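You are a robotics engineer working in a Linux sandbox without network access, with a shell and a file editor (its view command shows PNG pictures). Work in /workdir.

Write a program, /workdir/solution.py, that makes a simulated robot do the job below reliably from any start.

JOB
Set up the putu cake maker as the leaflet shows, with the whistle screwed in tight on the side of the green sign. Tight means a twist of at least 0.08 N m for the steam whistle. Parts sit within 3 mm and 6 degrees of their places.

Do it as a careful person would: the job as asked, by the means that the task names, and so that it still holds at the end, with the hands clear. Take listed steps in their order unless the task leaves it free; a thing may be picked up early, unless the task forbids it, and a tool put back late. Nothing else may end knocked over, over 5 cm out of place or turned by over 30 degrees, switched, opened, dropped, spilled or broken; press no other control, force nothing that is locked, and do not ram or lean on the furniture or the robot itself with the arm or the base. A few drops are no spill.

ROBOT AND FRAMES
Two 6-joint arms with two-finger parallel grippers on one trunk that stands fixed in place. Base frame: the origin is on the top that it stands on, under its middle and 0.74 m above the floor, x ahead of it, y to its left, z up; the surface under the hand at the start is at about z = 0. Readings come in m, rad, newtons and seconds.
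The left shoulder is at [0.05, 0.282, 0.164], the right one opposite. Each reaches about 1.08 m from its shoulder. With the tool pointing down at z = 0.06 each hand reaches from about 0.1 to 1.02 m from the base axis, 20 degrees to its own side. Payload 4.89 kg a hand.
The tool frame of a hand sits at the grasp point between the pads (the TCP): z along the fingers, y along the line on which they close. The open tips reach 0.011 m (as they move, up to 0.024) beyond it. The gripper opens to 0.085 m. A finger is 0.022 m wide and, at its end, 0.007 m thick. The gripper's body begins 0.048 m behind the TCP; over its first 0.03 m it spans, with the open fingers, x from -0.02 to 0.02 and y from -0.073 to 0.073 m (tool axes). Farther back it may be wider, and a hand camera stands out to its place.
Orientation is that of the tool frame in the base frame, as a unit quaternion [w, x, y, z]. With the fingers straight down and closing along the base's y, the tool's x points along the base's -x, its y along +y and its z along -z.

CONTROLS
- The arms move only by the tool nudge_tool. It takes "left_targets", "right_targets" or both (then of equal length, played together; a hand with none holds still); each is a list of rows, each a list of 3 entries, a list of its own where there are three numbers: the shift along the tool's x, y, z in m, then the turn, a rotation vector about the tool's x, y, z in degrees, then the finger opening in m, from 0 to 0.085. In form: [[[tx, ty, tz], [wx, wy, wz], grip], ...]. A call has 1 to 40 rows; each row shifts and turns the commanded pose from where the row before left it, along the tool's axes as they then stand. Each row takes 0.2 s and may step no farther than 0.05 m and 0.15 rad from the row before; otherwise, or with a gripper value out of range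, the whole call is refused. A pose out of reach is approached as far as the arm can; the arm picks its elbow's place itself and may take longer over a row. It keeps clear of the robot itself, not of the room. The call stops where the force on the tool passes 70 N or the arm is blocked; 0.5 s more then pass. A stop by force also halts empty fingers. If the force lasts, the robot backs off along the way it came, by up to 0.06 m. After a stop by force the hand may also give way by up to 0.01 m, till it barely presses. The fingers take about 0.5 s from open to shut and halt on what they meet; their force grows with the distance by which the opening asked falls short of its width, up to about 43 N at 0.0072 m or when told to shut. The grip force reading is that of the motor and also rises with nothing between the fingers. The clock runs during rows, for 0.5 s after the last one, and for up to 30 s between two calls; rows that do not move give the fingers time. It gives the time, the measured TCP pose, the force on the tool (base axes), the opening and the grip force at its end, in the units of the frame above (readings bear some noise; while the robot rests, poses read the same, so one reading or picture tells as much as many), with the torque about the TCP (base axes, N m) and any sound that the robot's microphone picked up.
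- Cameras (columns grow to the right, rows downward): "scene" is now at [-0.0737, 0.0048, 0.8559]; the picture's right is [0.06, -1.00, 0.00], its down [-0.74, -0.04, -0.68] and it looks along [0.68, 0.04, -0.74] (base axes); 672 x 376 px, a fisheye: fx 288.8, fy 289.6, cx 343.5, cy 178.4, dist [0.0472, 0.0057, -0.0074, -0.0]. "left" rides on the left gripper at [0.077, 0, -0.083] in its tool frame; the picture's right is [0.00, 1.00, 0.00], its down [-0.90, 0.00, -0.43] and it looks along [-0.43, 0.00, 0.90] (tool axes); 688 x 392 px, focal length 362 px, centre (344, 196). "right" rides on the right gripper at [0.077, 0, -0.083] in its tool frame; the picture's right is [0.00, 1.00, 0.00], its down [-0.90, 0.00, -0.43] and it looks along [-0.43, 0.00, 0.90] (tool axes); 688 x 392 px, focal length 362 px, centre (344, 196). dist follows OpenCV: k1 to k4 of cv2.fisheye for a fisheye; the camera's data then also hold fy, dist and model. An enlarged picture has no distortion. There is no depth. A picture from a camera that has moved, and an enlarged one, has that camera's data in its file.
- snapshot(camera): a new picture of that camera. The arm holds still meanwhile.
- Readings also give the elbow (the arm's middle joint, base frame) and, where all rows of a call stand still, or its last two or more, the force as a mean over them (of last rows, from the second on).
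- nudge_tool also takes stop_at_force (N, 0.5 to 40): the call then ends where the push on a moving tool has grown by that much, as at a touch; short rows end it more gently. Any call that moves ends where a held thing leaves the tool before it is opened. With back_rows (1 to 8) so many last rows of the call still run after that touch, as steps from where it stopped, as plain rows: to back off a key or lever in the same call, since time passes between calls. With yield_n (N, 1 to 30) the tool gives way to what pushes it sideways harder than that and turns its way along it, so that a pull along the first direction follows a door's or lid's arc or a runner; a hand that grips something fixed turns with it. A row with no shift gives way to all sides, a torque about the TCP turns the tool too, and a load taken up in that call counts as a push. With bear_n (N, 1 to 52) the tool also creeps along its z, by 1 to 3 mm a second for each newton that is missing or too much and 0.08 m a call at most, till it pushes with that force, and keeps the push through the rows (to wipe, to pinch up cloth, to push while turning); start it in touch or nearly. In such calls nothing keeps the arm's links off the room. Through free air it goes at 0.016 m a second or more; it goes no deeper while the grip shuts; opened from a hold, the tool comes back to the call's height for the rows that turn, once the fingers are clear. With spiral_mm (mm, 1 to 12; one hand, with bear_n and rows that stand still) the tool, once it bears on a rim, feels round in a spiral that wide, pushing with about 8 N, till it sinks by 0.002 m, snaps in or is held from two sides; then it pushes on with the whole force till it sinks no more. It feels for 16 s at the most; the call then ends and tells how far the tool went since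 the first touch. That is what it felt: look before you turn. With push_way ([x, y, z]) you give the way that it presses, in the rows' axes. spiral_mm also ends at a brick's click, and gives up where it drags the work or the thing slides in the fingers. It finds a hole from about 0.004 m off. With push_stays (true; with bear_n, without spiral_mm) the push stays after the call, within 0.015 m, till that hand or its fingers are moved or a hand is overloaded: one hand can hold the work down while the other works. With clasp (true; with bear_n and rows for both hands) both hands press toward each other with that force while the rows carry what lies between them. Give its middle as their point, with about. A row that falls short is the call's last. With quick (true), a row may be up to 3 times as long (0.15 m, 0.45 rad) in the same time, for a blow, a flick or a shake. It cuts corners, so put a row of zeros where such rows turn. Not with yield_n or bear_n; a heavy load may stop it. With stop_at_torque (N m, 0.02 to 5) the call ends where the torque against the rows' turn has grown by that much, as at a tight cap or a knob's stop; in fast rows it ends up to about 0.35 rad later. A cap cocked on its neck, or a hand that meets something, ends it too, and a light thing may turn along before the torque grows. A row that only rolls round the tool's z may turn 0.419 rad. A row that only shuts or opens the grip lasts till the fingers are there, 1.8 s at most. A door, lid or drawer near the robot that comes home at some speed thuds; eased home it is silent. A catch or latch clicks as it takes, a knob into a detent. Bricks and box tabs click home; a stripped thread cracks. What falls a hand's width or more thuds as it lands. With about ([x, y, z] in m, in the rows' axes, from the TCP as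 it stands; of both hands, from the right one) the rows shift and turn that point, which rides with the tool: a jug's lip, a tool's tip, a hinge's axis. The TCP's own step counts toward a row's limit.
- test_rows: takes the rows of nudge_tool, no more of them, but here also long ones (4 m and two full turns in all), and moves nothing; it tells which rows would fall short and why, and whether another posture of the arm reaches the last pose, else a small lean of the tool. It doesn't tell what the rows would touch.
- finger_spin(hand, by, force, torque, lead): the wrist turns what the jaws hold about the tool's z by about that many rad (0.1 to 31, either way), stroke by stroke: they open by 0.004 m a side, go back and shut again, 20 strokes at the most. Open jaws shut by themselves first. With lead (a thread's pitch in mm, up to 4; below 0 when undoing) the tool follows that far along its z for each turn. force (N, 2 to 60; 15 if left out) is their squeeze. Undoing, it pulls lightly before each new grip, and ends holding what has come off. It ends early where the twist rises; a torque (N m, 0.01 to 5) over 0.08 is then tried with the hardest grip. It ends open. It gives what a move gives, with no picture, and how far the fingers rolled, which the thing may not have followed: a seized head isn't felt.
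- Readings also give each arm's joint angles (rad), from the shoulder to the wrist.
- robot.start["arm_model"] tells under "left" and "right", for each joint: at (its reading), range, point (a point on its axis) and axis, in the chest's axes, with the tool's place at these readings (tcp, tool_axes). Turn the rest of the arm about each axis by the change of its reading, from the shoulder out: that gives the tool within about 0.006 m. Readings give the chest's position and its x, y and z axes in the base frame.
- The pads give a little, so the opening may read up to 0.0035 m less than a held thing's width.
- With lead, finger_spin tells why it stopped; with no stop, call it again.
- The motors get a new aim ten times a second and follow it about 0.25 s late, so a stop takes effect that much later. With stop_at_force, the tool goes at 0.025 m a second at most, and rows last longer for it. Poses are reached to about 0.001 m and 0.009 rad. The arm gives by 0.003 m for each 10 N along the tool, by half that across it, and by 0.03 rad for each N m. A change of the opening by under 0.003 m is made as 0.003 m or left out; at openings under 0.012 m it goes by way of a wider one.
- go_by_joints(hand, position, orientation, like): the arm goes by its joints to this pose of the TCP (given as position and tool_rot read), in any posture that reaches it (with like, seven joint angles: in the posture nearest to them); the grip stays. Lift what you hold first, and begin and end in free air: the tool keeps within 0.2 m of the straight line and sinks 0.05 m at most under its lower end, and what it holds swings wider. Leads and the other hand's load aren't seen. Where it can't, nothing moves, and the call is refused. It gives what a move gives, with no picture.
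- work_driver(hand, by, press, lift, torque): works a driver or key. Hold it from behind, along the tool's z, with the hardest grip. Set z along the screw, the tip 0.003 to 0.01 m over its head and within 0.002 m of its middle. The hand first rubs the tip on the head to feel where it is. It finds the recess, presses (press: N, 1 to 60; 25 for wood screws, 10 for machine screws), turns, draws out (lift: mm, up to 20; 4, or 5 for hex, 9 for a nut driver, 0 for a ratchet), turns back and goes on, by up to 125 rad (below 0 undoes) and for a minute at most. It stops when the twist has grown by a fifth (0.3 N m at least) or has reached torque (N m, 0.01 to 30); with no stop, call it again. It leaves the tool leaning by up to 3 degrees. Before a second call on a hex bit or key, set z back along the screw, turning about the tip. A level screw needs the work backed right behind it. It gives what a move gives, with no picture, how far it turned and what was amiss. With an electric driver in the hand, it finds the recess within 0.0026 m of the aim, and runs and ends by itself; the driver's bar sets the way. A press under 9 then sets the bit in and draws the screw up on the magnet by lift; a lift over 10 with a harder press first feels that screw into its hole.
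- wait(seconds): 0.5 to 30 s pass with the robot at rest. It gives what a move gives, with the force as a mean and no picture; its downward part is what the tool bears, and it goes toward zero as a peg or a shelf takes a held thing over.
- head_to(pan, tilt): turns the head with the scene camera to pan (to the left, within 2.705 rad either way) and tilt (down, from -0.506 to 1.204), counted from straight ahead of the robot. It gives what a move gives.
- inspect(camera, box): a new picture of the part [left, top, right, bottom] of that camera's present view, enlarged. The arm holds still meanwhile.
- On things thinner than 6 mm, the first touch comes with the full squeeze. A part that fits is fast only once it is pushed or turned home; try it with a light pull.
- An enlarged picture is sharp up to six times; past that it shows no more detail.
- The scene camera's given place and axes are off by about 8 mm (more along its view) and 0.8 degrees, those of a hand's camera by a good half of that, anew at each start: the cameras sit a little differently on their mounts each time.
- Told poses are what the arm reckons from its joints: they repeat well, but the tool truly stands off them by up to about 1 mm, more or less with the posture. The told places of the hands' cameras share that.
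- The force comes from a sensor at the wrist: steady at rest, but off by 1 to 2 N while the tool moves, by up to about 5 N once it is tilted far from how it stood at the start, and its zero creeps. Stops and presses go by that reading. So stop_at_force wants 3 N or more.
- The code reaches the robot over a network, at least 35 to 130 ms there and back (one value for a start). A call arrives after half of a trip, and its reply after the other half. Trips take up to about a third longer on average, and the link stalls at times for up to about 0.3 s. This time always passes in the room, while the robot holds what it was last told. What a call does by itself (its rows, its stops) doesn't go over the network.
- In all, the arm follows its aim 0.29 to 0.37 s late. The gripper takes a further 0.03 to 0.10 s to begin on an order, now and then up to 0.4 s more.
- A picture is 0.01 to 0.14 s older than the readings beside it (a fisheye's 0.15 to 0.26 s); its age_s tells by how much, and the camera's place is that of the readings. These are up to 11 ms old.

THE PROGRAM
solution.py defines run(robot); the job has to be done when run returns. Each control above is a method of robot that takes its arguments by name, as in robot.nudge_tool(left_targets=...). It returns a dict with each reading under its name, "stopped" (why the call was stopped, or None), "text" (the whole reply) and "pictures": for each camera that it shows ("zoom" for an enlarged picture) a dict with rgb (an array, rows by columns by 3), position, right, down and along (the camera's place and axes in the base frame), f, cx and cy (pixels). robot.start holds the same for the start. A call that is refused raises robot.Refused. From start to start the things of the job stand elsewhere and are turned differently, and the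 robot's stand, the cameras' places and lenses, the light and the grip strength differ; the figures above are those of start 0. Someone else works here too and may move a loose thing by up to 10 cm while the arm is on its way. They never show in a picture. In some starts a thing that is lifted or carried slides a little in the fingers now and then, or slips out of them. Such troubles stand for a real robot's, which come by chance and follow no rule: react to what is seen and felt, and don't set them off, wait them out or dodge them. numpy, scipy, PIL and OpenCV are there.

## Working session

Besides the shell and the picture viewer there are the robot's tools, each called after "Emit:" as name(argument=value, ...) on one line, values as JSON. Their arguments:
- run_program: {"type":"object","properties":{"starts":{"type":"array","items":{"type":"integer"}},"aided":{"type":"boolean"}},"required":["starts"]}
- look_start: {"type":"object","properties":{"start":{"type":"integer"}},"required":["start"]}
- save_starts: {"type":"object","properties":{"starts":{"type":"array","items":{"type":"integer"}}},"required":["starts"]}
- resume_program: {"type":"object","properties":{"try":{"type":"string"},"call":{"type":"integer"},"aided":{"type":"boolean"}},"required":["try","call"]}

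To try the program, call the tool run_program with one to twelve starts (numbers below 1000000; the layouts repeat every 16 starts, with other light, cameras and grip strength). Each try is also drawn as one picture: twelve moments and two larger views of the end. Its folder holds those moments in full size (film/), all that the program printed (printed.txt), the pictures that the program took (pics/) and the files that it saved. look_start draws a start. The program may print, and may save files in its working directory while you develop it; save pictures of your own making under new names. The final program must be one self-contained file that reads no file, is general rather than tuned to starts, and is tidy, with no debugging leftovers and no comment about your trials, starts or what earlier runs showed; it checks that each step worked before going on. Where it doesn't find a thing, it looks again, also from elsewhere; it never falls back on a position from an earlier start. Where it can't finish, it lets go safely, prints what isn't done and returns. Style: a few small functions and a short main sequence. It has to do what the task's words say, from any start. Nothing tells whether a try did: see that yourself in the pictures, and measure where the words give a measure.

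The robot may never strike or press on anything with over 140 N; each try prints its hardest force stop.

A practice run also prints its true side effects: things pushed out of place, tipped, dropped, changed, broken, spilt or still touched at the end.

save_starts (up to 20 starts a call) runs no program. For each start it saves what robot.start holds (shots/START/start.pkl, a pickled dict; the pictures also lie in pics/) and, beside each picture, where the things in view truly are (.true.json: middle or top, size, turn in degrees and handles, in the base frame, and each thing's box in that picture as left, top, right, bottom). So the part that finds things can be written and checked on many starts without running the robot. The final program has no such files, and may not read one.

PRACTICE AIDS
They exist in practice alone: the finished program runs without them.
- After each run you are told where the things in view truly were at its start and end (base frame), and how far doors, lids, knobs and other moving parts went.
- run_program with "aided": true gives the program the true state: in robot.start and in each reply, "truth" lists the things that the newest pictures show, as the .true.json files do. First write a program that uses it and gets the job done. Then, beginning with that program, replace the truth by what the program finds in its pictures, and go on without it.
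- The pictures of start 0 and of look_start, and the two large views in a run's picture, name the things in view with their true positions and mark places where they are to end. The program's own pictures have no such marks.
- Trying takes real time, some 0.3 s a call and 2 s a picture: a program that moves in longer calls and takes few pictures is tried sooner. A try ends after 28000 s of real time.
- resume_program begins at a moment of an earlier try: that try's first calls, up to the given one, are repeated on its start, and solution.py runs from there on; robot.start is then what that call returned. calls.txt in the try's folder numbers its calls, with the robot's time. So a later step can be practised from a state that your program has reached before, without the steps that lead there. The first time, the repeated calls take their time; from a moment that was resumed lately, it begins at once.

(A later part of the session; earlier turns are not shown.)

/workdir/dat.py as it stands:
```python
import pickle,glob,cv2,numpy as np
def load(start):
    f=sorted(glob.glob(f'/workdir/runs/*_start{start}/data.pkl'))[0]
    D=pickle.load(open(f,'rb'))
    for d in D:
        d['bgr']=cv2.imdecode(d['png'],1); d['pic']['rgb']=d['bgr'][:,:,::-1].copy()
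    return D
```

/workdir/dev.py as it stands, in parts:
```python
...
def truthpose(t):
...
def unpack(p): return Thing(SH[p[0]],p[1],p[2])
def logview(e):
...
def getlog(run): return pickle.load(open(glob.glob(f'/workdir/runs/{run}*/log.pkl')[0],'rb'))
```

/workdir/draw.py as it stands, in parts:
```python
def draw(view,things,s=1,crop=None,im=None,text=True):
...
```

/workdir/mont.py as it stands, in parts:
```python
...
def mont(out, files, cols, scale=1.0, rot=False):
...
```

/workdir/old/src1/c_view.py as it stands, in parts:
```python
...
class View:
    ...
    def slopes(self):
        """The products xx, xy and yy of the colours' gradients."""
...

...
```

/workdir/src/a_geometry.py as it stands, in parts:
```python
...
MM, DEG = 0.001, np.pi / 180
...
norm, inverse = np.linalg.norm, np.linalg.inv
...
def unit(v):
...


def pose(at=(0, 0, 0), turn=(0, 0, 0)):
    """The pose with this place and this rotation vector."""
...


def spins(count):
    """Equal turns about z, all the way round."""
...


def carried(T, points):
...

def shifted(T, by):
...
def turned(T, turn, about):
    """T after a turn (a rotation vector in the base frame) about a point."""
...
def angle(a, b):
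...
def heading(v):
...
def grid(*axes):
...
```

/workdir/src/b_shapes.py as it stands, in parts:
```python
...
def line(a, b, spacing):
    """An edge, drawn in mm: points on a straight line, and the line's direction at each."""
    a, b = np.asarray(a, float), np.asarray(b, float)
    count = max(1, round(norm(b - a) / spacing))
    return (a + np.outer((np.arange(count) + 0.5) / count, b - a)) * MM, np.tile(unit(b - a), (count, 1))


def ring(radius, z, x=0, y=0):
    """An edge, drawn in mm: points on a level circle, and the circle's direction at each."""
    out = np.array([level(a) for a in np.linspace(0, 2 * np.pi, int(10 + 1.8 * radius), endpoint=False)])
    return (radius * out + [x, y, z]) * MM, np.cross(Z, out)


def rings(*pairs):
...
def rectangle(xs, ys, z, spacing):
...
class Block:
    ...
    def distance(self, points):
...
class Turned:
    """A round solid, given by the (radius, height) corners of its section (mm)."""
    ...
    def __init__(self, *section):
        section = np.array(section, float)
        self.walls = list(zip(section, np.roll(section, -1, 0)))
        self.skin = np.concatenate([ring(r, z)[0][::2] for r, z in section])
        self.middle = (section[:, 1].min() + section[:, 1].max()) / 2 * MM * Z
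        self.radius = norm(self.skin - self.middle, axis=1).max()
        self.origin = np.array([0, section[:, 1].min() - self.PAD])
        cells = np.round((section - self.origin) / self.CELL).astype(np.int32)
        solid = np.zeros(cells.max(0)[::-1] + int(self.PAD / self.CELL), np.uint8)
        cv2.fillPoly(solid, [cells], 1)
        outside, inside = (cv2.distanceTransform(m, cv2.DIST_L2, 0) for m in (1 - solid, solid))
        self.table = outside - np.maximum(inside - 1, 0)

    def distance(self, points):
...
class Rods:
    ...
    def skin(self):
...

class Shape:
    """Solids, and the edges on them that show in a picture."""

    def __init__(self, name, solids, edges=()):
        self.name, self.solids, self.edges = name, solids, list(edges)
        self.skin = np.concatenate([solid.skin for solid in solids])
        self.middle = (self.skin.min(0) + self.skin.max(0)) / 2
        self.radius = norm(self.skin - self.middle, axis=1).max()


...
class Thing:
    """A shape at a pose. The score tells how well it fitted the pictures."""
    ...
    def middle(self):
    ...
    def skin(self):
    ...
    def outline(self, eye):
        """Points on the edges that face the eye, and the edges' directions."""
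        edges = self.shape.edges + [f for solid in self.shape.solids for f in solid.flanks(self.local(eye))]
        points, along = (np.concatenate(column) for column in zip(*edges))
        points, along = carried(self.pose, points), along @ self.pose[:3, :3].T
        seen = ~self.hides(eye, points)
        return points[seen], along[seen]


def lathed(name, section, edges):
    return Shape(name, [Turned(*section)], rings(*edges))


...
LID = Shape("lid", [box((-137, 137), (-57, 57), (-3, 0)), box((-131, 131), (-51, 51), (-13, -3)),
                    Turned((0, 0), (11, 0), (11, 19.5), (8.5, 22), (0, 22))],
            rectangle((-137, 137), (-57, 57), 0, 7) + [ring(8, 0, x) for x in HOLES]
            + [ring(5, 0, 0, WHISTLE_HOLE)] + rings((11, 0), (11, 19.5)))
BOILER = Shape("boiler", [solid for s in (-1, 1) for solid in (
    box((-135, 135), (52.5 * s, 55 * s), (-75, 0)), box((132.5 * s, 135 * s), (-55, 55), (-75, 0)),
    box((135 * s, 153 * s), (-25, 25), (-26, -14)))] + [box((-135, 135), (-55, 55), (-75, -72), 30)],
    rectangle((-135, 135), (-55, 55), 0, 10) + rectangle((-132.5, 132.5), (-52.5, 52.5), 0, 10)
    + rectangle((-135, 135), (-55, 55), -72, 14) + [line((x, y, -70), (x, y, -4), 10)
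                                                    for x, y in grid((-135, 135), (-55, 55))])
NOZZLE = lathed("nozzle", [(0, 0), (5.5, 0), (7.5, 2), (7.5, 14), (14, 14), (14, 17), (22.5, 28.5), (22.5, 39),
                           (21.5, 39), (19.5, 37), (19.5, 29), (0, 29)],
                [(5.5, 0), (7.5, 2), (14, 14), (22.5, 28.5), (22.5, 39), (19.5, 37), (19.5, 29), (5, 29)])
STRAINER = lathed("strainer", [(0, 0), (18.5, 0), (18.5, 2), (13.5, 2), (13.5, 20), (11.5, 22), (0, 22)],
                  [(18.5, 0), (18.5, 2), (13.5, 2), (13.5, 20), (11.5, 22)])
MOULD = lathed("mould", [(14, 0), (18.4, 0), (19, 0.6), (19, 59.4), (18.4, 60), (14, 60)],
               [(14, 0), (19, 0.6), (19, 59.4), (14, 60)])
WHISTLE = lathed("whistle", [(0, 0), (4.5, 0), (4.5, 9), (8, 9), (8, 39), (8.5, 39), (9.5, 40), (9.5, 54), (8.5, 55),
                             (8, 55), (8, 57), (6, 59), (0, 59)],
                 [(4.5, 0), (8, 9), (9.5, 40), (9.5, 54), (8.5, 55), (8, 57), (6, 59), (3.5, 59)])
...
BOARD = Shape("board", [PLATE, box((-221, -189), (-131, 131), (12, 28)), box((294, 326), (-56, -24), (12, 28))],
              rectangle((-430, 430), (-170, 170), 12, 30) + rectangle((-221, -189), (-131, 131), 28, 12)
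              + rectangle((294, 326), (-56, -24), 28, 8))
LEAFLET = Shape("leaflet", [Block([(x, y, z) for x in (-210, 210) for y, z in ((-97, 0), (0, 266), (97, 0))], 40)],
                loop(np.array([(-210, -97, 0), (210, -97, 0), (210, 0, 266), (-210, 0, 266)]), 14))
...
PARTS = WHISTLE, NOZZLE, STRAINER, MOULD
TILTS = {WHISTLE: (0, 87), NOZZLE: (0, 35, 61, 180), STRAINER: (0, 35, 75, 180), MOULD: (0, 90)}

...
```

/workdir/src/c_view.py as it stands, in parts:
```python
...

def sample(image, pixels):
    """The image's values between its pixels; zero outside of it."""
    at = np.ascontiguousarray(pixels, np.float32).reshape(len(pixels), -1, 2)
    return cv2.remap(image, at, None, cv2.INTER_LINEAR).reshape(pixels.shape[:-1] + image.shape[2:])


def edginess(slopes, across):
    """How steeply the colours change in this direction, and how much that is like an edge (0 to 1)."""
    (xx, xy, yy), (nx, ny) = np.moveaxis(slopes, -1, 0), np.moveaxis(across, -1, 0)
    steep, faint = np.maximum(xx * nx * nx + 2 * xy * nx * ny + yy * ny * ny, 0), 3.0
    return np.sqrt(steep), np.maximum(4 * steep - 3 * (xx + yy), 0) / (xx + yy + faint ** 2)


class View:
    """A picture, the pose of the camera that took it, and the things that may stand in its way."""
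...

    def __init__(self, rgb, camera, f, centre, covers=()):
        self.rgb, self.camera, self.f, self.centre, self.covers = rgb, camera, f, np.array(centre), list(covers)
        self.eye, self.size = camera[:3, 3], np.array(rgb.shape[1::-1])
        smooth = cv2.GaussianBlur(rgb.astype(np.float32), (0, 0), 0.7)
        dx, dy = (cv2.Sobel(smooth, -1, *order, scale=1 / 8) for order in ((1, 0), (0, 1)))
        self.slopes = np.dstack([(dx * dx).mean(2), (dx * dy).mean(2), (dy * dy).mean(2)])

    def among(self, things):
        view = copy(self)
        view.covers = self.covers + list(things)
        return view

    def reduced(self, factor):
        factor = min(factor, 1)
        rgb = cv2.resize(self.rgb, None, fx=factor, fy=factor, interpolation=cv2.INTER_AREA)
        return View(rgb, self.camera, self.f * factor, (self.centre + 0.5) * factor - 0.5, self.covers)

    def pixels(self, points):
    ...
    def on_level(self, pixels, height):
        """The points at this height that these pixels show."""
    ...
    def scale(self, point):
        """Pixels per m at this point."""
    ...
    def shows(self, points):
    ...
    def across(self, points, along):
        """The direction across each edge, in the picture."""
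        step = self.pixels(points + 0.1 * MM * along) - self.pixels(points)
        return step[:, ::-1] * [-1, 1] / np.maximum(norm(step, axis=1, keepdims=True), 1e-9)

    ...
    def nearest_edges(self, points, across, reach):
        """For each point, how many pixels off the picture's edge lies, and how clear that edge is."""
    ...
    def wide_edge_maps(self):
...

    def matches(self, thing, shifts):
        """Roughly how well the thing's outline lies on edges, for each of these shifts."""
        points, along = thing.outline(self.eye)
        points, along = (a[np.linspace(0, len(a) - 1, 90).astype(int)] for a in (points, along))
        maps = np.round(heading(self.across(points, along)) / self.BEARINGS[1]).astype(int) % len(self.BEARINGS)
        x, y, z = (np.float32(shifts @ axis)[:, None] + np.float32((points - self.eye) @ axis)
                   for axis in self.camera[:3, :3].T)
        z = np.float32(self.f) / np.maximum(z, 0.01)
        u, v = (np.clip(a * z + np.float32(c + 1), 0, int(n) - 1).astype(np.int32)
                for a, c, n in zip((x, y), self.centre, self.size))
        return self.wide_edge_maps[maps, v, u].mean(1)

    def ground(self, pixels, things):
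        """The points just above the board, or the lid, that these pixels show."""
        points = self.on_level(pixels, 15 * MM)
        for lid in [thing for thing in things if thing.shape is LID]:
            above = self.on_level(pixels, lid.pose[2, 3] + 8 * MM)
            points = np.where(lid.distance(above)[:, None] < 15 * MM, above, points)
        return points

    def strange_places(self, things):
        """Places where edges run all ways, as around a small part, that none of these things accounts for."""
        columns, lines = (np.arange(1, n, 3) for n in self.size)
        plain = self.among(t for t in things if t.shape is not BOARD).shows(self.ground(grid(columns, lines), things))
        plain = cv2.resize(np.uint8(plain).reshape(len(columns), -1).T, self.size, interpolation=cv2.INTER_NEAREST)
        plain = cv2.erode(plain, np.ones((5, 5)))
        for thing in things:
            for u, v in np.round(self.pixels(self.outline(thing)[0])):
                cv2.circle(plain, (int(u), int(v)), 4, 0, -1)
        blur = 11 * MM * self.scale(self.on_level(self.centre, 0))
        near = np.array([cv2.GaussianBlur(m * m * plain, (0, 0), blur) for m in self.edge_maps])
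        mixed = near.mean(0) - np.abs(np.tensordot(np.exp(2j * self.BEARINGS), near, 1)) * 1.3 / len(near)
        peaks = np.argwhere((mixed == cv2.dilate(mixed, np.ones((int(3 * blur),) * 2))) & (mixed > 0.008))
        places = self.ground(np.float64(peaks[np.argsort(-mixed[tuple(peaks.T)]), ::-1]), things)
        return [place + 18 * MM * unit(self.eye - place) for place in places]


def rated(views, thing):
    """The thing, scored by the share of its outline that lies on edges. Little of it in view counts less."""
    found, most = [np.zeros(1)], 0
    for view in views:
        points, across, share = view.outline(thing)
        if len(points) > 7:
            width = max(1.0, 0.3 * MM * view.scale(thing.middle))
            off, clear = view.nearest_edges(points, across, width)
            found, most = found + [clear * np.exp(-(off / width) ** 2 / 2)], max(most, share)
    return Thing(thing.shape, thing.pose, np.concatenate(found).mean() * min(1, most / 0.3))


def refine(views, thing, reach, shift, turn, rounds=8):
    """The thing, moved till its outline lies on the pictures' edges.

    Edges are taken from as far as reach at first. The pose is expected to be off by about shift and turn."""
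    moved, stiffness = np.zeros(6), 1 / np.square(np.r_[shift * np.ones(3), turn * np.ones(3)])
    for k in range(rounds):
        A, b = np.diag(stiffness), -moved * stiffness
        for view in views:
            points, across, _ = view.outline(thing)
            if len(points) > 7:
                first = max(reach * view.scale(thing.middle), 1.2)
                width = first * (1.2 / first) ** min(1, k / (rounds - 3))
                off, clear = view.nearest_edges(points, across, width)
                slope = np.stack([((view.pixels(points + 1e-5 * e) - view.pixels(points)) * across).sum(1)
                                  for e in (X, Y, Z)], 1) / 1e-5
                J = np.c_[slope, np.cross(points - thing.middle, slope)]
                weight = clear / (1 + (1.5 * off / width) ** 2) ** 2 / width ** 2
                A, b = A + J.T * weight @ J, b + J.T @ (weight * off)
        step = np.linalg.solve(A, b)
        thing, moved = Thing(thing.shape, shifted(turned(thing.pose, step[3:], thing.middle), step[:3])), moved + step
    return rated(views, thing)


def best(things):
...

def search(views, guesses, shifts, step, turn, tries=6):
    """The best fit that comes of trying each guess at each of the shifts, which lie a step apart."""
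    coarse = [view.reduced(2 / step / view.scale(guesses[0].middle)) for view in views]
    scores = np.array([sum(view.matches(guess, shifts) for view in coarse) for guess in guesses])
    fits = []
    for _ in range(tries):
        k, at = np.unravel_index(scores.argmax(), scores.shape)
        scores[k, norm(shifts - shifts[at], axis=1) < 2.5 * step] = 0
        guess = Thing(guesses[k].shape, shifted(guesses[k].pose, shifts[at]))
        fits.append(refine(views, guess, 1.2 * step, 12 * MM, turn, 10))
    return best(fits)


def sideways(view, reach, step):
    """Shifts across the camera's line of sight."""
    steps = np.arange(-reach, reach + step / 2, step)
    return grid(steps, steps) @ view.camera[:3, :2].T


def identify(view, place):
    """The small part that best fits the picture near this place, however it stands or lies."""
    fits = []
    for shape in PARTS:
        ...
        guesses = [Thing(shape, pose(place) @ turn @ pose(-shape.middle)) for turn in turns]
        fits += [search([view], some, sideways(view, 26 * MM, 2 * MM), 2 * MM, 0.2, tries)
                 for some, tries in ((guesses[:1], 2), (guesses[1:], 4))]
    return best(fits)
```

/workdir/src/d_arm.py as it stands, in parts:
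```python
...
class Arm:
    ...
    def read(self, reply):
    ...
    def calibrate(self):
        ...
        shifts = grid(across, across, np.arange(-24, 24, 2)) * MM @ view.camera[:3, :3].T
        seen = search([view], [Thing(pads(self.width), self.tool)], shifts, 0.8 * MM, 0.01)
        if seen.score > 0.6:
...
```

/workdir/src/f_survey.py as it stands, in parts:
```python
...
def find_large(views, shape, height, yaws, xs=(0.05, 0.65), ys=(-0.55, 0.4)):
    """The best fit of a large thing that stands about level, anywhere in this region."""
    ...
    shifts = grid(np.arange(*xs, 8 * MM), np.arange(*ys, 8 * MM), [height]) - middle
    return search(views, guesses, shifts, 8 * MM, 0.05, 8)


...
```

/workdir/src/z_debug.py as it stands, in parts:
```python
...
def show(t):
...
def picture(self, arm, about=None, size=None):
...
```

```bash
cd /workdir && python3 - <<'EOF'
p='src/b_shapes.py'; s=open(p).read()
s=s.replace('''    """Solids, and the edges on them that show in a picture."""

    def __init__(self, name, solids, edges=()):
        self.name, self.solids, self.edges = name, solids, list(edges)
''','''    """Solids, the edges on them that show in a picture, and their tint."""

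    def __init__(self, name, solids, edges=(), tint=GREY):
        self.name, self.solids, self.edges, self.tint = name, solids, list(edges), tint
''')
s=s.replace('''        self.radius = norm(self.skin - self.middle, axis=1).max()


@dataclass''','''        self.radius = norm(self.skin - self.middle, axis=1).max()
        self.core = self.middle + 0.85 * (np.random.default_rng(0).choice(self.skin, 40) - self.middle)


@dataclass''')
s=s.replace('''class Shape:''','''# Tints are ranges of the logarithm of red over blue.
BLUE, GREY, BAMBOO, BRASS = (-2, -0.25), (-0.25, 0.28), (0.2, 0.95), (0.8, 4)


class Shape:''')
s=s.replace('''def lathed(name, section, edges):
    return Shape(name, [Turned(*section)], rings(*edges))''','''def lathed(name, tint, section, edges):
    return Shape(name, [Turned(*section)], rings(*edges), tint)''')
s=s.replace('lathed("nozzle", [','lathed("nozzle", GREY,\n                [').replace('''(22.5, 39),
                           (21.5, 39), (19.5, 37)''','''(22.5, 39),
                 (21.5, 39), (19.5, 37)''')
s=s.replace('lathed("strainer", [','lathed("strainer", BRASS, [').replace('lathed("mould", [','lathed("mould", BAMBOO, [')
s=s.replace('lathed("whistle", [','lathed("whistle", BRASS,\n                 [').replace('''(8.5, 55),
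                             (8, 55)''','''(8.5, 55),
                  (8, 55)''')
s=s.replace("+ rectangle((294, 326), (-56, -24), 28, 8))","+ rectangle((294, 326), (-56, -24), 28, 8), BLUE)")
open(p,'w').write(s)

p='src/c_view.py'; s=open(p).read()
s=s.replace('''        self.slopes = np.dstack''','''        self.warmth = np.log((smooth[..., 0] + 8) / (smooth[..., 2] + 8))
        self.slopes = np.dstack''')
a=s.index('    def matches('); b=s.index('    def ground(')
s=s[:a]+'''    def tinted(self, tint):
        """Where the picture has this tint."""
        return np.float32((self.warmth > tint[0]) & (self.warmth < tint[1]))

    def cells(self, points, shifts):
        """The row and the column in which each point lies after each shift."""
        x, y, z = (np.float32(shifts @ axis)[:, None] + np.float32((points - self.eye) @ axis)
                   for axis in self.camera[:3, :3].T)
        z = np.float32(self.f) / np.maximum(z, 0.01)
        u, v = (np.clip(a * z + np.float32(c + 1), 0, int(n) - 1).astype(np.int32)
                for a, c, n in zip((x, y), self.centre, self.size))
        return v, u

    def matches(self, thing, shifts):
        """Roughly how well the thing's outline and tint fit, for each of these shifts."""
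        points, along = thing.outline(self.eye)
        points, along = (a[np.linspace(0, len(a) - 1, 80).astype(int)] for a in (points, along))
        maps = np.round(heading(self.across(points, along)) / self.BEARINGS[1]).astype(int) % len(self.BEARINGS)
        tinted = self.tinted(thing.shape.tint)[self.cells(carried(thing.pose, thing.shape.core[:16]), shifts)]
        return self.wide_edge_maps[(maps, *self.cells(points, shifts))].mean(1) * np.minimum(tinted.mean(1) / 0.6, 1)

'''+s[b:]
a=s.index('def rated('); b=s.index('def refine(')
s=s[:a]+'''def rated(views, thing):
    """The thing, scored by the share of its outline that lies on edges.

    It scores less if little of it is in view, or if it has the wrong tint."""
    found, tinted, most = [np.zeros(FEW)], [np.zeros(1)], 0
    for view in views:
        points, across, share = view.outline(thing)
        core = carried(thing.pose, thing.shape.core)
        if len(points) > 7:
            width = max(1.0, 0.3 * MM * view.scale(thing.middle))
            off, clear = view.nearest_edges(points, across, width)
            found, most = found + [clear * np.exp(-(off / width) ** 2 / 2)], max(most, share)
            tinted.append(sample(view.tinted(thing.shape.tint), view.pixels(core))[view.shows(core)])
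    score = np.concatenate(found).mean() * min(1, most / 0.4) * min(1, np.concatenate(tinted).mean() / 0.45)
    return Thing(thing.shape, thing.pose, score)


'''+s[b:]
s=s.replace("faint = np.maximum(xx * nx * nx + 2 * xy * nx * ny + yy * ny * ny, 0), 3.0","faint = np.maximum(xx * nx * nx + 2 * xy * nx * ny + yy * ny * ny, 0), FAINT")
s=s.replace("def sample(","FAINT, FEW = 3.0, 20\n\n\ndef sample(")
open(p,'w').write(s)
EOF
cat > t6.py <<'EOF'
import dev,sys
from dev import *
dev.FAINT=float(sys.argv[1])
for s in (17,18,19,20,23,24,25,28,29,30,31,32):
    L=getlog(f'017_start{s}'); W=[e for e in L if e['about'] is None]; views=[logview(e) for e in W]
    T={}
    for e in L:
        for t in e['truth']:
            if truthpose(t): T[truthpose(t).shape]=truthpose(t)
    things=[]; out=[]; t0=time.time()
    for shape, *where in ((LEAFLET, 0, range(-110, -69, 2), (0.5, 0.8)), (LID, 0.024, range(0, 180, 4)),(BOILER, 0.087, range(0, 180, 4)), (BOARD, 0, range(-100, -79), (0.2, 0.5), (-0.4, 0.2))):
        t=find_large([view.among(things) for view in views], shape, *where); things.append(t)
        out.append('%s %.2f %s'%(shape.name,t.score,((t.middle-T[shape].middle)*1e3).round().astype(int) if shape in T else ''))
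    print(s,' | '.join(out),'%.0fs'%(time.time()-t0))
EOF
python3 t6.py 3 > v/o1 & python3 t6.py 7 > v/o2; wait; cat v/o1 v/o2
```

```text
17 leaflet 0.63 [ 7 -1 -5] | lid 0.47 [ 1  0 -1] | boiler 0.50 [ 0  0 -1] | board 0.66 [1 1 0] 12s
18 leaflet 0.76 [ 5 -1  0] | lid 0.51 [ 1  0 -1] | boiler 0.59 [ 1  0 -2] | board 0.69 [0 0 0] 11s
19 leaflet 0.57 [ 5  2 -7] | lid 0.50 [ 2  1 -2] | boiler 0.55 [-2  0 -4] | board 0.72 [0 1 0] 13s
20 leaflet 0.59 [ 3 -1 -5] | lid 0.54 [1 1 0] | boiler 0.39 [270  44 -32] | board 0.71 [0 0 0] 15s
23 leaflet 0.55 [ 5 -2 -2] | lid 0.48 [ 1  0 -5] | boiler 0.54 [ 1  1 -2] | board 0.66 [ 0  1 -1] 15s
24 leaflet 0.61 [ -6  -5 -17] | lid 0.52 [ 1  2 -1] | boiler 0.62 [ 1  0 -2] | board 0.64 [0 0 0] 18s
25 leaflet 0.66 [ 3 -3  0] | lid 0.61 [0 0 0] | boiler 0.58 [ 1  0 -1] | board 0.66 [0 0 0] 13s
28 leaflet 0.55 [  3 -28  -4] | lid 0.58 [ 1  0 -1] | boiler 0.34 [259  -5  12] | board 0.63 [0 0 0] 11s
29 leaflet 0.70 [ 4 -1 -4] | lid 0.53 [ 0  1 -1] | boiler 0.56 [ 0 -1 -2] | board 0.69 [-1  0  0] 10s
30 leaflet 0.65 [ 1 -5 -7] | lid 0.52 [ 1  0 -1] | boiler 0.44 [297 146 -26] | board 0.68 [0 0 0] 11s
31 leaflet 0.77 [ 7 -2 -4] | lid 0.58 [0 0 0] | boiler 0.63 [ 1 -1 -3] | board 0.70 [ 0  0 -1] 11s
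32 leaflet 0.61 [ 4  0 -7] | lid 0.60 [ 0  1 -1] | boiler 0.51 [ 0  0 -2] | board 0.67 [0 0 0] 11s
17 leaflet 0.61 [ 7 -1 -5] | lid 0.42 [ 2  0 -1] | boiler 0.42 [ 0  0 -1] | board 0.57 [1 1 0] 11s
18 leaflet 0.74 [ 3 -2  2] | lid 0.47 [ 1  0 -1] | boiler 0.54 [ 1  0 -2] | board 0.63 [0 0 0] 13s
19 leaflet 0.54 [ 3  2 -5] | lid 0.44 [ 2  1 -2] | boiler 0.48 [-2  1 -4] | board 0.64 [ 0  1 -1] 15s
20 leaflet 0.58 [ 6 -1 -9] | lid 0.52 [1 1 0] | boiler 0.38 [270  44 -35] | board 0.64 [0 0 0] 12s
23 leaflet 0.54 [ 5 -2 -2] | lid 0.45 [ 1  0 -5] | boiler 0.49 [ 1  1 -3] | board 0.58 [ 0  1 -1] 14s
24 leaflet 0.74 [ 6 -4 -6] | lid 0.50 [ 1  2 -1] | boiler 0.56 [ 1  0 -2] | board 0.58 [0 1 0] 12s
25 leaflet 0.75 [ 7 -4 -3] | lid 0.58 [0 0 0] | boiler 0.53 [ 1  0 -1] | board 0.61 [0 0 0] 12s
28 leaflet 0.76 [ 4 -5 -1] | lid 0.55 [ 1  0 -1] | boiler 0.40 [262   5 -29] | board 0.56 [0 0 0] 13s
29 leaflet 0.68 [ 4 -1 -4] | lid 0.50 [ 0  1 -1] | boiler 0.49 [ 0 -1 -2] | board 0.60 [-1  0  0] 10s
30 leaflet 0.63 [ 9 -4 -3] | lid 0.48 [ 1  0 -1] | boiler 0.41 [297 146 -27] | board 0.60 [0 0 0] 11s
31 leaflet 0.75 [ 7 -2 -4] | lid 0.56 [0 0 0] | boiler 0.56 [ 1 -1 -3] | board 0.63 [ 0  0 -1] 11s
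32 leaflet 0.60 [ 5  0 -7] | lid 0.58 [ 0  1 -1] | boiler 0.45 [ 0  0 -2] | board 0.61 [0 0 0] 10s
```

```bash
cd /workdir && python3 - <<'EOF'
p='src/b_shapes.py'; s=open(p).read()
s=s.replace('''points on a straight line, and the line's direction at each."""''','''points on a straight line, and the stretch of the line that each stands for."""''')
s=s.replace("np.tile(unit(b - a), (count, 1))","np.tile(b - a, (count, 1)) * MM / count")
s=s.replace('''points on a level circle, and the circle's direction at each."""''','''points on a level circle, and the stretch of the circle that each stands for."""''')
s=s.replace("* MM, np.cross(Z, out)","* MM, np.cross(Z, out) * 2 * np.pi * radius * MM / len(out)")
s=s.replace('''and the edges' directions."""''','''and their stretches."""''')
open(p,'w').write(s)
p='src/c_view.py'; s=open(p).read()
s=s.replace("points + 0.1 * MM * along","points + 0.1 * along")
s=s.replace('''    def __init__(self, rgb, camera, f, centre, covers=()):
        self.rgb, self.camera, self.f, self.centre, self.covers = rgb, camera, f, np.array(centre), list(covers)
        self.eye, self.size = camera[:3, 3], np.array(rgb.shape[1::-1])
''','''    def __init__(self, rgb, camera, f, centre, covers=(), known=()):
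        self.rgb, self.camera, self.f, self.centre = rgb, camera, f, np.array(centre)
        self.eye, self.size, self.covers, self.known = camera[:3, 3], np.array(rgb.shape[1::-1]), list(covers), known
''')
s=s.replace('''(dy * dy).mean(2)])

''','''(dy * dy).mean(2)])
        for thing in known:
            points, along = thing.outline(self.eye)
            ends = np.stack([self.pixels(points + s * along) for s in (-0.5, 0.5)], 1)[self.shows(points)]
            cv2.polylines(self.slopes, np.int32(ends.round()), False, 0, int(2 + 3 * MM * self.scale(thing.middle)))

''')
s=s.replace('''    def reduced(self''','''    def besides(self, things):
        """The view without the edges that these things account for."""
        return View(self.rgb, self.camera, self.f, self.centre, self.covers + things, things)

    def reduced(self''')
s=s.replace("- 0.5, self.covers)","- 0.5, self.covers, self.known)")
open(p,'w').write(s)
EOF
sed -i 's/view.among(things)/view.besides(things)/' t6.py
python3 t6.py 3 > v/o1 & python3 t6.py 7 > v/o2; wait; cat v/o1 v/o2
```

```text
17 leaflet 0.63 [ 7 -1 -5] | lid 0.47 [ 1  0 -1] | boiler 0.51 [ 0  0 -1] | board 0.66 [1 1 0] 15s
18 leaflet 0.76 [ 5 -1  0] | lid 0.51 [ 1  0 -1] | boiler 0.59 [ 1  0 -2] | board 0.69 [0 0 0] 14s
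19 leaflet 0.57 [ 5  2 -7] | lid 0.50 [ 2  1 -2] | boiler 0.55 [-2  0 -4] | board 0.72 [0 1 0] 14s
20 leaflet 0.59 [ 3 -1 -5] | lid 0.54 [1 1 0] | boiler 0.54 [ 0  0 -1] | board 0.73 [0 0 0] 13s
23 leaflet 0.55 [ 5 -2 -2] | lid 0.48 [ 1  0 -5] | boiler 0.54 [ 1  1 -2] | board 0.66 [ 0  1 -1] 13s
24 leaflet 0.61 [ -6  -5 -17] | lid 0.52 [ 1  2 -1] | boiler 0.62 [ 1  0 -2] | board 0.54 [0 1 0] 21s
25 leaflet 0.66 [ 3 -3  0] | lid 0.61 [0 0 0] | boiler 0.58 [ 1  0 -1] | board 0.66 [0 0 0] 16s
28 leaflet 0.55 [  3 -28  -4] | lid 0.58 [ 1  0 -1] | boiler 0.56 [ 0  0 -2] | board 0.65 [0 0 0] 16s
29 leaflet 0.70 [ 4 -1 -4] | lid 0.53 [ 0  1 -1] | boiler 0.56 [ 0 -1 -2] | board 0.69 [-1  0  0] 15s
30 leaflet 0.65 [ 1 -5 -7] | lid 0.52 [ 1  0 -1] | boiler 0.52 [ 1  0 -2] | board 0.69 [0 0 0] 16s
31 leaflet 0.77 [ 7 -2 -4] | lid 0.58 [0 0 0] | boiler 0.63 [ 1 -1 -3] | board 0.70 [ 0  0 -1] 15s
32 leaflet 0.61 [ 4  0 -7] | lid 0.60 [ 0  1 -1] | boiler 0.51 [ 0  0 -2] | board 0.67 [ 0  0 -1] 14s
17 leaflet 0.61 [ 7 -1 -5] | lid 0.42 [ 2  0 -1] | boiler 0.42 [ 0  0 -1] | board 0.57 [1 1 0] 13s
18 leaflet 0.74 [ 3 -2  2] | lid 0.47 [ 1  0 -1] | boiler 0.54 [ 1  0 -2] | board 0.63 [0 0 0] 13s
19 leaflet 0.54 [ 3  2 -5] | lid 0.44 [ 2  1 -2] | boiler 0.48 [-2  1 -4] | board 0.64 [0 1 0] 13s
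20 leaflet 0.58 [ 6 -1 -9] | lid 0.52 [1 1 0] | boiler 0.46 [ 0  0 -1] | board 0.66 [0 0 0] 14s
23 leaflet 0.54 [ 5 -2 -2] | lid 0.45 [ 1  0 -5] | boiler 0.49 [ 1  1 -3] | board 0.58 [ 0  1 -1] 13s
24 leaflet 0.74 [ 6 -4 -6] | lid 0.50 [ 1  2 -1] | boiler 0.56 [ 1  0 -2] | board 0.58 [0 1 0] 15s
25 leaflet 0.75 [ 7 -4 -3] | lid 0.58 [0 0 0] | boiler 0.53 [ 1  0 -1] | board 0.60 [0 0 0] 14s
28 leaflet 0.76 [ 4 -5 -1] | lid 0.55 [ 1  0 -1] | boiler 0.51 [ 0  0 -2] | board 0.57 [0 0 0] 13s
29 leaflet 0.68 [ 4 -1 -4] | lid 0.50 [ 0  1 -1] | boiler 0.49 [ 0 -1 -2] | board 0.60 [-1  0  0] 17s
30 leaflet 0.63 [ 9 -4 -3] | lid 0.48 [ 1  0 -1] | boiler 0.43 [ 0  0 -2] | board 0.61 [0 0 0] 15s
31 leaflet 0.75 [ 7 -2 -4] | lid 0.56 [0 0 0] | boiler 0.56 [ 1 -1 -3] | board 0.63 [ 0  0 -1] 14s
32 leaflet 0.60 [ 5  0 -7] | lid 0.58 [ 0  1 -1] | boiler 0.45 [ 0  0 -2] | board 0.61 [0 0 0] 14s
```

```bash
cd /workdir && python3 - <<'EOF'
p='src/c_view.py'; s=open(p).read()
s=s.replace('''def search(views, guesses, shifts, step, turn, tries=6):''','''def search(views, guesses, shifts, step, shift, turn, tries):''')
s=s.replace("refine(views, guess, 1.2 * step, 12 * MM, turn, 10)","refine(views, guess, 1.2 * step, shift, turn, 10)")
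s=s.replace("sideways(view, 26 * MM, 2 * MM), 2 * MM, 0.2, tries)","sideways(view, 40 * MM, 2 * MM), 2 * MM, 8 * MM, 0.2, tries)")
open(p,'w').write(s)
p='src/d_arm.py'; s=open(p).read()
s=s.replace("shifts, 0.8 * MM, 0.01)","shifts, 0.8 * MM, 12 * MM, 0.01, 6)")
open(p,'w').write(s)
p='src/f_survey.py'; s=open(p).read()
s=s.replace('''    return search(views, guesses, shifts, 8 * MM, 0.05, 8)''','''    give = np.array([1, 1, 0.01] if height == 0 else [1, 1, 1])
    return search(views, guesses, shifts, 8 * MM, 12 * MM * give, 0.05 * give[[2, 2, 0]], 8)''')
open(p,'w').write(s)
EOF
cat > t7.py <<'EOF'
# cache large things per start
from dev import *
out={}
for s in (17,18,19,20,23,24,25,28,29,30,31,32):
    L=getlog(f'017_start{s}'); W=[e for e in L if e['about'] is None]; views=[logview(e) for e in W]; things=[]
    for shape, *where in ((BOARD, 0, range(-100, -79), (0.2, 0.5), (-0.4, 0.2)),(LEAFLET, 0, range(-110, -69, 2), (0.5, 0.8)), (LID, 0.024, range(0, 180, 4)),(BOILER, 0.087, range(0, 180, 4))):
        things.append(find_large([view.besides(things) for view in views], shape, *where))
    out[s]=[(t.shape.name,t.pose,t.score) for t in things]; print(s,[((t.middle*1e3).round().astype(int).tolist(),round(float(t.score),2)) for t in things])
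pickle.dump(out,open('large.pkl','wb'))
EOF
cat > t8.py <<'EOF'
import dev,sys
from dev import *
for a in sys.argv[2:]: exec('dev.'+a)
LG=pickle.load(open('large.pkl','rb')); res=[]; bad=[]; t0=time.time()
for s in list(LG):
    L=getlog(f'017_start{s}'); things=[unpack(p) for p in LG[s]]
    for i,e in enumerate(L):
        if e['about'] is None: continue
        v=logview(e); place=e['about']*[1,1,0]+[0,0,.033]
        t=identify(v.besides(things),place)
        C=[x for x in e['truth'] if t.shape.name in x['name']]
        tt=min(C,key=lambda x:norm(x['centre']-t.middle)) if C else dict(centre=np.zeros(3),tilt=0)
        err=(t.middle-tt['centre'])*1e3; tilt=angle(t.axis,Z)/DEG; dt=tilt-tt['tilt']
        if t.shape is MOULD: dt=min(tilt,180-tilt)-min(tt['tilt'],180-tt['tilt'])
        ok=norm(err)<10 and abs(dt)<12
        res.append((t.shape.name,ok,t.score,*err,dt))
        if not ok or t.score<0.4: print(s,i,t.shape.name,'%.2f'%t.score,err.round(),round(tilt),tt['tilt']); bad.append(draw(v,[t],1,(t.middle,.05,256)))
for n in ('nozzle','strainer','mould','whistle'):
    R=np.array([r[2:] for r in res if r[0]==n and r[1]]); print(n,len(R),'score',np.percentile(R[:,0],[0,10,50]).round(2),'err',R[:,1:].mean(0).round(1),R[:,1:].std(0).round(1))
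print(len(res),time.time()-t0)
if bad: mont(f'v/{sys.argv[1]}.png',bad[:24],8)
EOF
python3 t7.py; python3 t8.py a FAINT=3 > v/o1 & python3 t8.py b FAINT=7 > v/o2; wait; cat v/o1 v/o2
```

```text
17 [([336, -230, 14], 0.64), ([630, -18, 133], 0.56), ([432, -230, 29], 0.47), ([275, -230, 49], 0.51)]
18 [([335, -103, 14], 0.66), ([637, 159, 133], 0.7), ([431, -105, 29], 0.51), ([250, -168, 48], 0.58)]
19 [([334, -147, 14], 0.69), ([637, 111, 133], 0.55), ([437, -194, 28], 0.49), ([273, -146, 47], 0.54)]
20 [([342, -152, 14], 0.7), ([637, 108, 133], 0.59), ([438, -150, 30], 0.54), ([165, -199, 48], 0.53)]
23 [([330, -102, 14], 0.52), ([634, 147, 133], 0.51), ([490, -172, 25], 0.46), ([229, -72, 48], 0.53)]
24 [([342, -45, 14], 0.63), ([633, 193, 133], 0.69), ([438, -44, 29], 0.52), ([216, -54, 48], 0.61)]
25 [([335, -30, 14], 0.6), ([638, 209, 133], 0.63), ([444, -29, 30], 0.59), ([199, -49, 49], 0.57)]
28 [([336, -30, 14], 0.63), ([638, 181, 133], 0.59), ([431, -30, 29], 0.58), ([167, -44, 48], 0.56)]
29 [([334, -30, 14], 0.66), ([630, 178, 133], 0.65), ([430, -29, 29], 0.53), ([226, -60, 48], 0.55)]
30 [([334, -36, 14], 0.67), ([628, 212, 133], 0.55), ([429, -37, 29], 0.52), ([130, -192, 45], 0.51)]
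31 [([335, -80, 14], 0.66), ([637, 159, 133], 0.7), ([532, -191, 28], 0.57), ([199, -191, 47], 0.6)]
32 [([349, -130, 14], 0.62), ([637, 109, 133], 0.63), ([533, -194, 27], 0.59), ([212, -150, 48], 0.51)]
17 18 whistle 0.23 [ -3.  -2. -20.] 4 0
19 18 whistle 0.19 [ -1.  -1. -16.] 5 0
20 10 strainer 0.45 [-4. -4. -6.] 172 0
20 18 whistle 0.25 [ -4.  -1. -16.] 8 0
23 13 nozzle 0.33 [ 1. -1. -0.] 1 0
24 10 strainer 0.62 [ -3.   0. -11.] 175 0
24 18 whistle 0.28 [ -5.  -1. -12.] 12 0
25 17 whistle 0.36 [-4. -1. -8.] 7 0
29 17 mould 0.26 [-2.  0.  6.] 90 90
29 18 whistle 0.39 [-4. -2. -7.] 6 0
30 7 nozzle 0.19 [0. 2. 1.] 32 48
30 12 nozzle 0.40 [-1. -2. -2.] 40 48
30 18 whistle 0.22 [ -1.  -2. -12.] 7 0
31 6 strainer 0.18 [-9. 10. 10.] 76 0
31 19 whistle 0.39 [ -5.  -2. -12.] 7 0
32 18 whistle 0.35 [ -4.  -2. -11.] 6 0
nozzle 52 score [0.33 0.51 0.57] err [ 0.5  0.4 -1.3  1.8] [1.1 0.9 1.2 3. ]
strainer 50 score [0.45 0.48 0.57] err [0.1 0.4 0.7 0.8] [0.7 0.6 1.3 1.2]
mould 50 score [0.26 0.6  0.68] err [ 0.4 -0.3 -3.2  0.6] [1.  0.6 2.  0.6]
whistle 5 score [0.36 0.37 0.41] err [-3.4 -1.6 -6.6  6.3] [0.8 0.6 1.4 0.3]
168 300.92561960220337
17 18 whistle 0.18 [ -5.  -2. -18.] 9 0
18 9 nozzle 0.46 [-1.  4. -3.] 13 0
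18 18 whistle 0.34 [-4. -2. -8.] 6 0
19 4 strainer 0.38 [-0.  0.  2.] 1 0
19 18 whistle 0.13 [ -1.  -2. -15.] 5 0
20 10 strainer 0.43 [-4. -3. -7.] 172 0
20 18 whistle 0.22 [ -3.  -1. -18.] 8 0
23 13 nozzle 0.28 [ 1. -1. -0.] 1 0
23 19 whistle 0.33 [-2. -1. -6.] 6 0
24 10 strainer 0.56 [ -3.   0. -10.] 175 0
24 18 whistle 0.24 [ -5.  -1. -14.] 12 0
25 6 strainer 0.37 [1. 0. 2.] 1 0
25 17 whistle 0.33 [-3. -1. -6.] 7 0
28 17 whistle 0.23 [ -6.  -2. -16.] 13 0
29 18 whistle 0.30 [ -4.  -2. -12.] 6 0
30 7 nozzle 0.16 [0. 3. 4.] 32 48
30 8 strainer 0.39 [ 2. -1.  3.] 6 0
30 12 nozzle 0.37 [-1. -1. -3.] 41 48
30 18 whistle 0.22 [ -6.  -1. -15.] 12 0
31 4 strainer 0.38 [ 2. -0.  2.] 32 31
31 6 strainer 0.14 [-9. 10. 10.] 76 0
31 8 strainer 0.30 [ 0. -1.  2.] 6 0
31 13 strainer 0.37 [ 0. -0.  2.] 1 0
31 19 whistle 0.25 [ -5.  -1. -13.] 11 0
32 4 strainer 0.39 [-1.  1.  0.] 39 39
32 18 whistle 0.27 [ -5.  -2. -15.] 6 0
nozzle 51 score [0.28 0.46 0.5 ] err [ 0.5  0.5 -1.2  1.8] [1.2 0.8 1.3 2.9]
strainer 50 score [0.3  0.39 0.48] err [0.2 0.4 1.  0.8] [0.7 0.6 1.4 1.1]
mould 50 score [0.44 0.52 0.64] err [ 0.5 -0.3 -3.2  0.7] [1.1 0.7 1.9 1.2]
whistle 3 score [0.33 0.33 0.33] err [-3.3 -1.4 -6.8  6.4] [0.8 0.4 0.9 0.3]
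168 302.2079417705536
```

View /workdir/v/a.png

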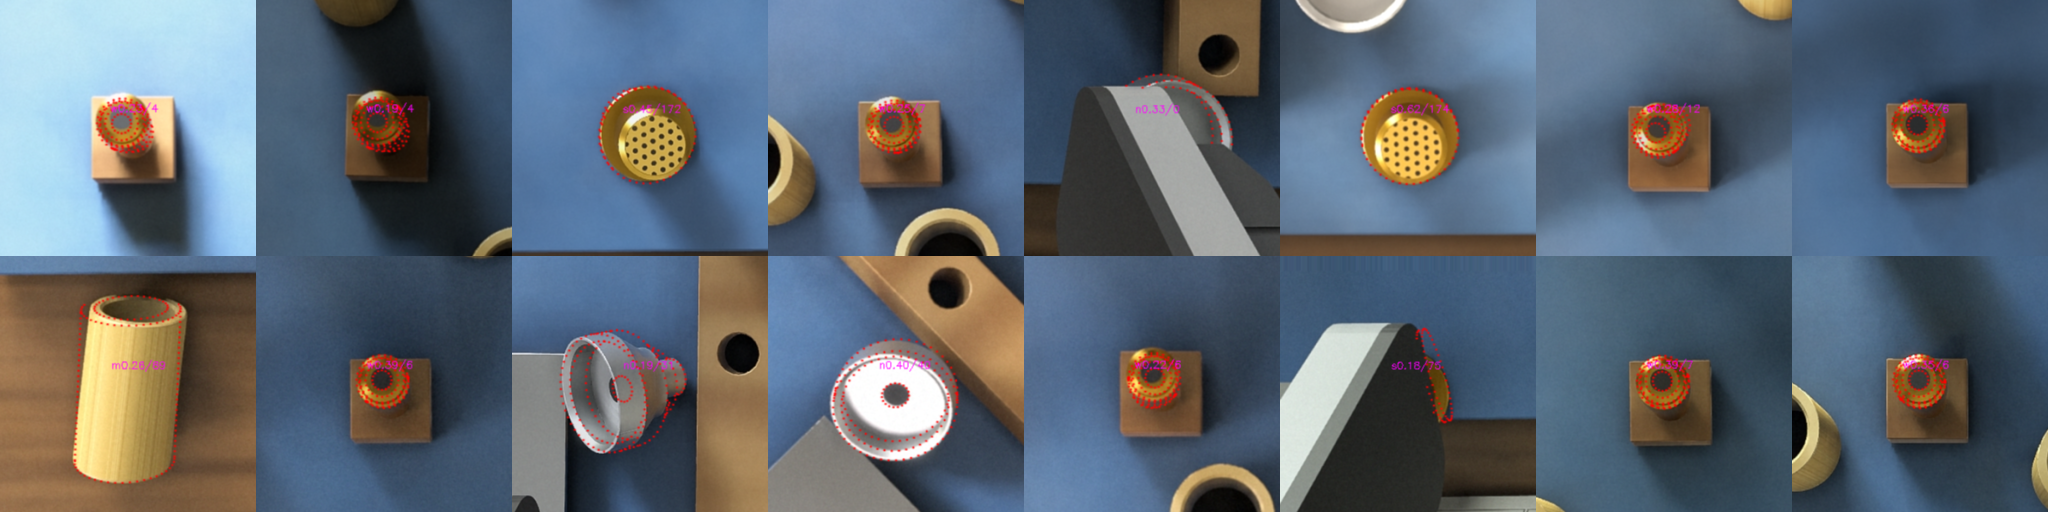

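```bash
cd /workdir && python3 - <<'EOF'
p='src/c_view.py'; s=open(p).read()
a=s.index('def sideways(')
s=s[:a]+'''def around(reach, step):
    """Level shifts, as far as this."""
    steps = np.arange(-reach, reach + step / 2, step)
    shifts = grid(steps, steps, [0])
    return shifts[norm(shifts, axis=1) < reach + step / 2]


def polish(view, part):
    """The best fit that comes of jogging the part's pose and refining it again."""
    for _ in range(3):
        jogs = [turned(part.pose, s * 9 * DEG * part.pose[:3, k], part.middle) for k in (0, 1) for s in (-1, 1)]
        jogs += [shifted(part.pose, s * 0.02 * (view.eye - part.middle)) for s in (-1, 1)]
        better = best(refine([view], Thing(part.shape, jog), 2.5 * MM, 5 * MM, 0.2) for jog in jogs)
        if better.score < part.score + 0.02:
            break
        part = better
    return part


def identify(view, place, shapes=PARTS, reach=0.04):
    """The small part that best fits the picture near this place on the ground, however it stands or lies."""
    fits, ray = [], (view.eye - place) / (view.eye - place)[2]
    for shape in shapes:
        turns = [spin @ pose(turn=tilt * DEG * Y) for tilt in TILTS[shape] for spin in spins(16 if tilt % 180 else 1)]
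        guesses = [Thing(shape, turn @ pose(-shape.middle)) for turn in turns]
        guesses = [Thing(shape, shifted(g.pose, place - g.skin[:, 2].min() * ray)) for g in guesses]
        upright, other = (search([view], some, around(reach, 2 * MM), 2 * MM, 5 * MM, 0.2, tries)
                          for some, tries in ((guesses[:1], 2), (guesses[1:], 3)))
        fits.append(other if other.score > upright.score + 0.05 else upright)
    return polish(view, best(fits))
'''
s=s.replace('''        places = self.ground(np.float64(peaks[np.argsort(-mixed[tuple(peaks.T)]), ::-1]), things)
        return [place + 18 * MM * unit(self.eye - place) for place in places]
''','''        return self.ground(np.float64(peaks[np.argsort(-mixed[tuple(peaks.T)]), ::-1]), things)
''')
s=s.replace("self.on_level(pixels, 15 * MM)\n        for lid","self.on_level(pixels, 13 * MM)\n        for lid").replace("lid.pose[2, 3] + 8 * MM)","lid.pose[2, 3] + MM)").replace("[:, None] < 15 * MM, above","[:, None] < 10 * MM, above")
s=s.replace('''    fits = []
    for _ in range(tries):''','''    fits, least = [], 0.6 * scores.max()
    while len(fits) < tries and (not fits or scores.max() > least):''')
open(p,'w').write(s)
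p='src/b_shapes.py'; s=open(p).read()
s=s.replace('''[(0, 0), (18.5, 0), (18.5, 2), (13.5, 2), (13.5, 20), (11.5, 22), (0, 22)],
                  [(18.5, 0), (18.5, 2),''','''[(0, 0), (18.5, 0), (18.5, 2), (13.5, 2), (13.5, 20), (11.5, 22), (0, 22)],
                  [(12, 0), (18.5, 0), (18.5, 2),''')
s=s.replace("NOZZLE: (0, 35, 61, 180)","NOZZLE: (0, 22, 42, 61, 180)")
open(p,'w').write(s)
EOF
sed -i 's/place=e\[.about.\]\*\[1,1,0\]+\[0,0,.033\]/place=v.on_level(v.pixels(e["about"]),.013)/; s/for s in list(LG):/for s in list(LG)[int(sys.argv[1]=="b")::2]:/' t8.py
export OMP_NUM_THREADS=1; python3 t8.py a FAINT=3 > v/o1 & python3 t8.py b FAINT=3 > v/o2; wait; cat v/o1 v/o2
```

```text
17 3 nozzle 0.45 [-4.  3. -0.] 18 0
17 18 whistle 0.39 [-1. -1. -7.] 1 0
19 18 whistle 0.35 [-1. -1.  5.] 8 0
23 13 nozzle 0.42 [3. 4. 1.] 24 0
25 17 whistle 0.27 [-5. -0. -6.] 13 0
31 6 strainer 0.13 [-4. 12. 10.] 75 0
nozzle 25 score [0.46 0.52 0.56] err [ 0.2  0.7 -1.2  2. ] [0.8 1.  1.2 2.8]
strainer 26 score [0.46 0.49 0.55] err [ 0.1  0.6 -0.2  0.6] [0.7 0.5 1.2 0.3]
mould 25 score [0.55 0.6  0.65] err [ 0.8  0.  -1.6  0.6] [0.9 0.7 1.8 0.9]
whistle 5 score [0.35 0.37 0.43] err [-1.6 -1.1  1.3  6. ] [0.7 0.3 5.2 2.5]
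85 119.53161239624023
28 17 whistle 0.29 [-3. -3.  4.] 14 0
30 18 whistle 0.25 [ -5.  -2. -16.] 12 0
nozzle 26 score [0.5  0.52 0.59] err [ 0.4  0.3 -1.1  1.5] [0.8 0.7 0.9 1.8]
strainer 26 score [0.47 0.5  0.59] err [ 0.   0.5 -0.3  0.6] [0.8 0.4 1.5 0.4]
mould 25 score [0.6  0.63 0.7 ] err [ 0.6 -0.3 -1.   0.4] [0.7 0.4 1.3 0.4]
whistle 4 score [0.4  0.41 0.43] err [-2.3 -1.4 -1.1  6.4] [0.8 0.4 3.1 0.6]
83 104.79634499549866
```

```bash
cd /workdir && python3 - <<'EOF'
p='src/c_view.py'; s=open(p).read()
a=s.index('    def ground('); b=s.index('def rated(')
s=s[:a]+'''    def ground(self, pixels):
        """The points just above the board, or the lid, that these pixels show."""
        points = self.on_level(pixels, 13 * MM)
        for lid in [thing for thing in self.known if thing.shape is LID]:
            above = self.on_level(pixels, lid.pose[2, 3] + MM)
            points = np.where(lid.distance(above)[:, None] < 10 * MM, above, points)
        return points

    def strange_places(self):
        """Places on the ground where strong edges run all ways, as around a small part."""
        columns, lines = (np.arange(1, n, 3) for n in self.size)
        ground = self.ground(grid(columns, lines)) + 16 * MM * Z * 0
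        view = copy(self)
        view.covers = [t for t in self.covers if t.shape is not BOARD]
        plain = np.uint8(view.shows(ground)).reshape(len(columns), -1).T
        plain = cv2.erode(cv2.resize(plain, self.size, interpolation=cv2.INTER_NEAREST), np.ones((7, 7)))
        plain = plain * np.minimum((self.slopes[..., 0] + self.slopes[..., 2]) / STRONG ** 2, 1)
        blur = 12 * MM * self.scale(self.on_level(self.centre, 0))
        near = np.array([cv2.GaussianBlur(m * plain, (0, 0), blur) for m in self.edge_maps])
        mixed = np.sqrt(near * np.roll(near, len(near) // 2, 0)).mean(0)
        peaks = np.argwhere((mixed == cv2.dilate(mixed, np.ones((int(4 * blur),) * 2))) & (mixed > LEAST))
        self.vals = -np.sort(-mixed[tuple(peaks.T)])
        return self.ground(np.float64(peaks[np.argsort(-mixed[tuple(peaks.T)]), ::-1]))


'''+s[b:]
s=s.replace("FAINT, FEW = 3.0, 20","FAINT, FEW, STRONG, LEAST = 3.0, 20, 12, 0.006")
open(p,'w').write(s)
EOF
cat > t9.py <<'EOF'
import dev,sys
from dev import *
for a in sys.argv[2:]: exec('dev.'+a)
LG=pickle.load(open('large.pkl','rb')); tp=[]; fp=[]; ims=[]
for s in list(LG):
    L=getlog(f'017_start{s}'); things=[unpack(p) for p in LG[s]]
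    for i,e in enumerate(L):
        if e['about'] is not None or i<2: continue
        v=logview(e).besides(things); P=v.strange_places(); vals=v.vals
        T=[(truthpose(t),t) for t in e['truth']]; T=[(a,b) for a,b in T if a and a.shape in PARTS]
        G=np.array([v.ground(v.pixels(a.middle[None]))[0] for a,_ in T]); im=v.rgb[:,:,::-1].copy()
        for (a,b),g in zip(T,G):
            if logview(e).among(things[1:]).shows(a.middle+0.9*(a.skin-a.middle)).mean()<0.9: continue
            d=norm(P-g,axis=1); k=d.argmin(); tp.append((a.shape.name,d[k]*1e3,vals[k] if d[k]<.04 else 0))
            if d[k]>.04: print('miss',s,i,b['name'],d[k].round(3))
        for p,x in zip(P,vals):
            f=norm(G-p,axis=1).min()>.045
            if f: fp.append(x)
            u=v.pixels(p).astype(int); cv2.circle(im,tuple(u),5,(0,0,255) if f else (0,255,0),2); cv2.putText(im,'%d'%(x*1000),tuple(u+6),0,.5,(255,0,255),2)
        ims.append(im)
for n in ('nozzle','strainer','mould','whistle'):
    R=np.array([r[1:] for r in tp if r[0]==n]); print(n,len(R),'dist',np.percentile(R[:,0],[50,90,100]).round(),'val',np.percentile(R[:,1],[0,5,50]).round(3))
print('false',len(fp),[(x,int((np.array(fp)>x).sum())) for x in (.008,.012,.016,.02,.025,.03)])
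mont(f'v/{sys.argv[1]}.png',ims[::3][:6]+ims[2::3][6:],4,.7)
EOF
export OMP_NUM_THREADS=1; python3 t9.py a STRONG=12 > v/o1 & python3 t9.py b STRONG=20 > v/o2; wait; cat v/o1 v/o2
```

```text
miss 20 13 steam whistle 0.049
nozzle 90 dist [10. 19. 34.] val [0.055 0.063 0.076]
strainer 88 dist [ 5.  8. 32.] val [0.064 0.07  0.089]
mould 82 dist [ 8. 18. 29.] val [0.062 0.075 0.097]
whistle 19 dist [ 3. 22. 49.] val [0.    0.036 0.057]
false 382 [(0.008, 302), (0.012, 204), (0.016, 172), (0.02, 159), (0.025, 135), (0.03, 118)]
miss 19 11 steam nozzle 0.046
miss 20 11 steam whistle 0.051
miss 20 13 steam whistle 0.05
miss 25 11 brass strainer 0.042
nozzle 90 dist [13. 23. 46.] val [0.    0.045 0.059]
strainer 88 dist [ 6.  9. 42.] val [0.    0.045 0.066]
mould 82 dist [ 9. 22. 32.] val [0.047 0.057 0.079]
whistle 19 dist [ 4. 30. 51.] val [0.    0.    0.036]
false 212 [(0.008, 174), (0.012, 145), (0.016, 133), (0.02, 118), (0.025, 103), (0.03, 74)]
```

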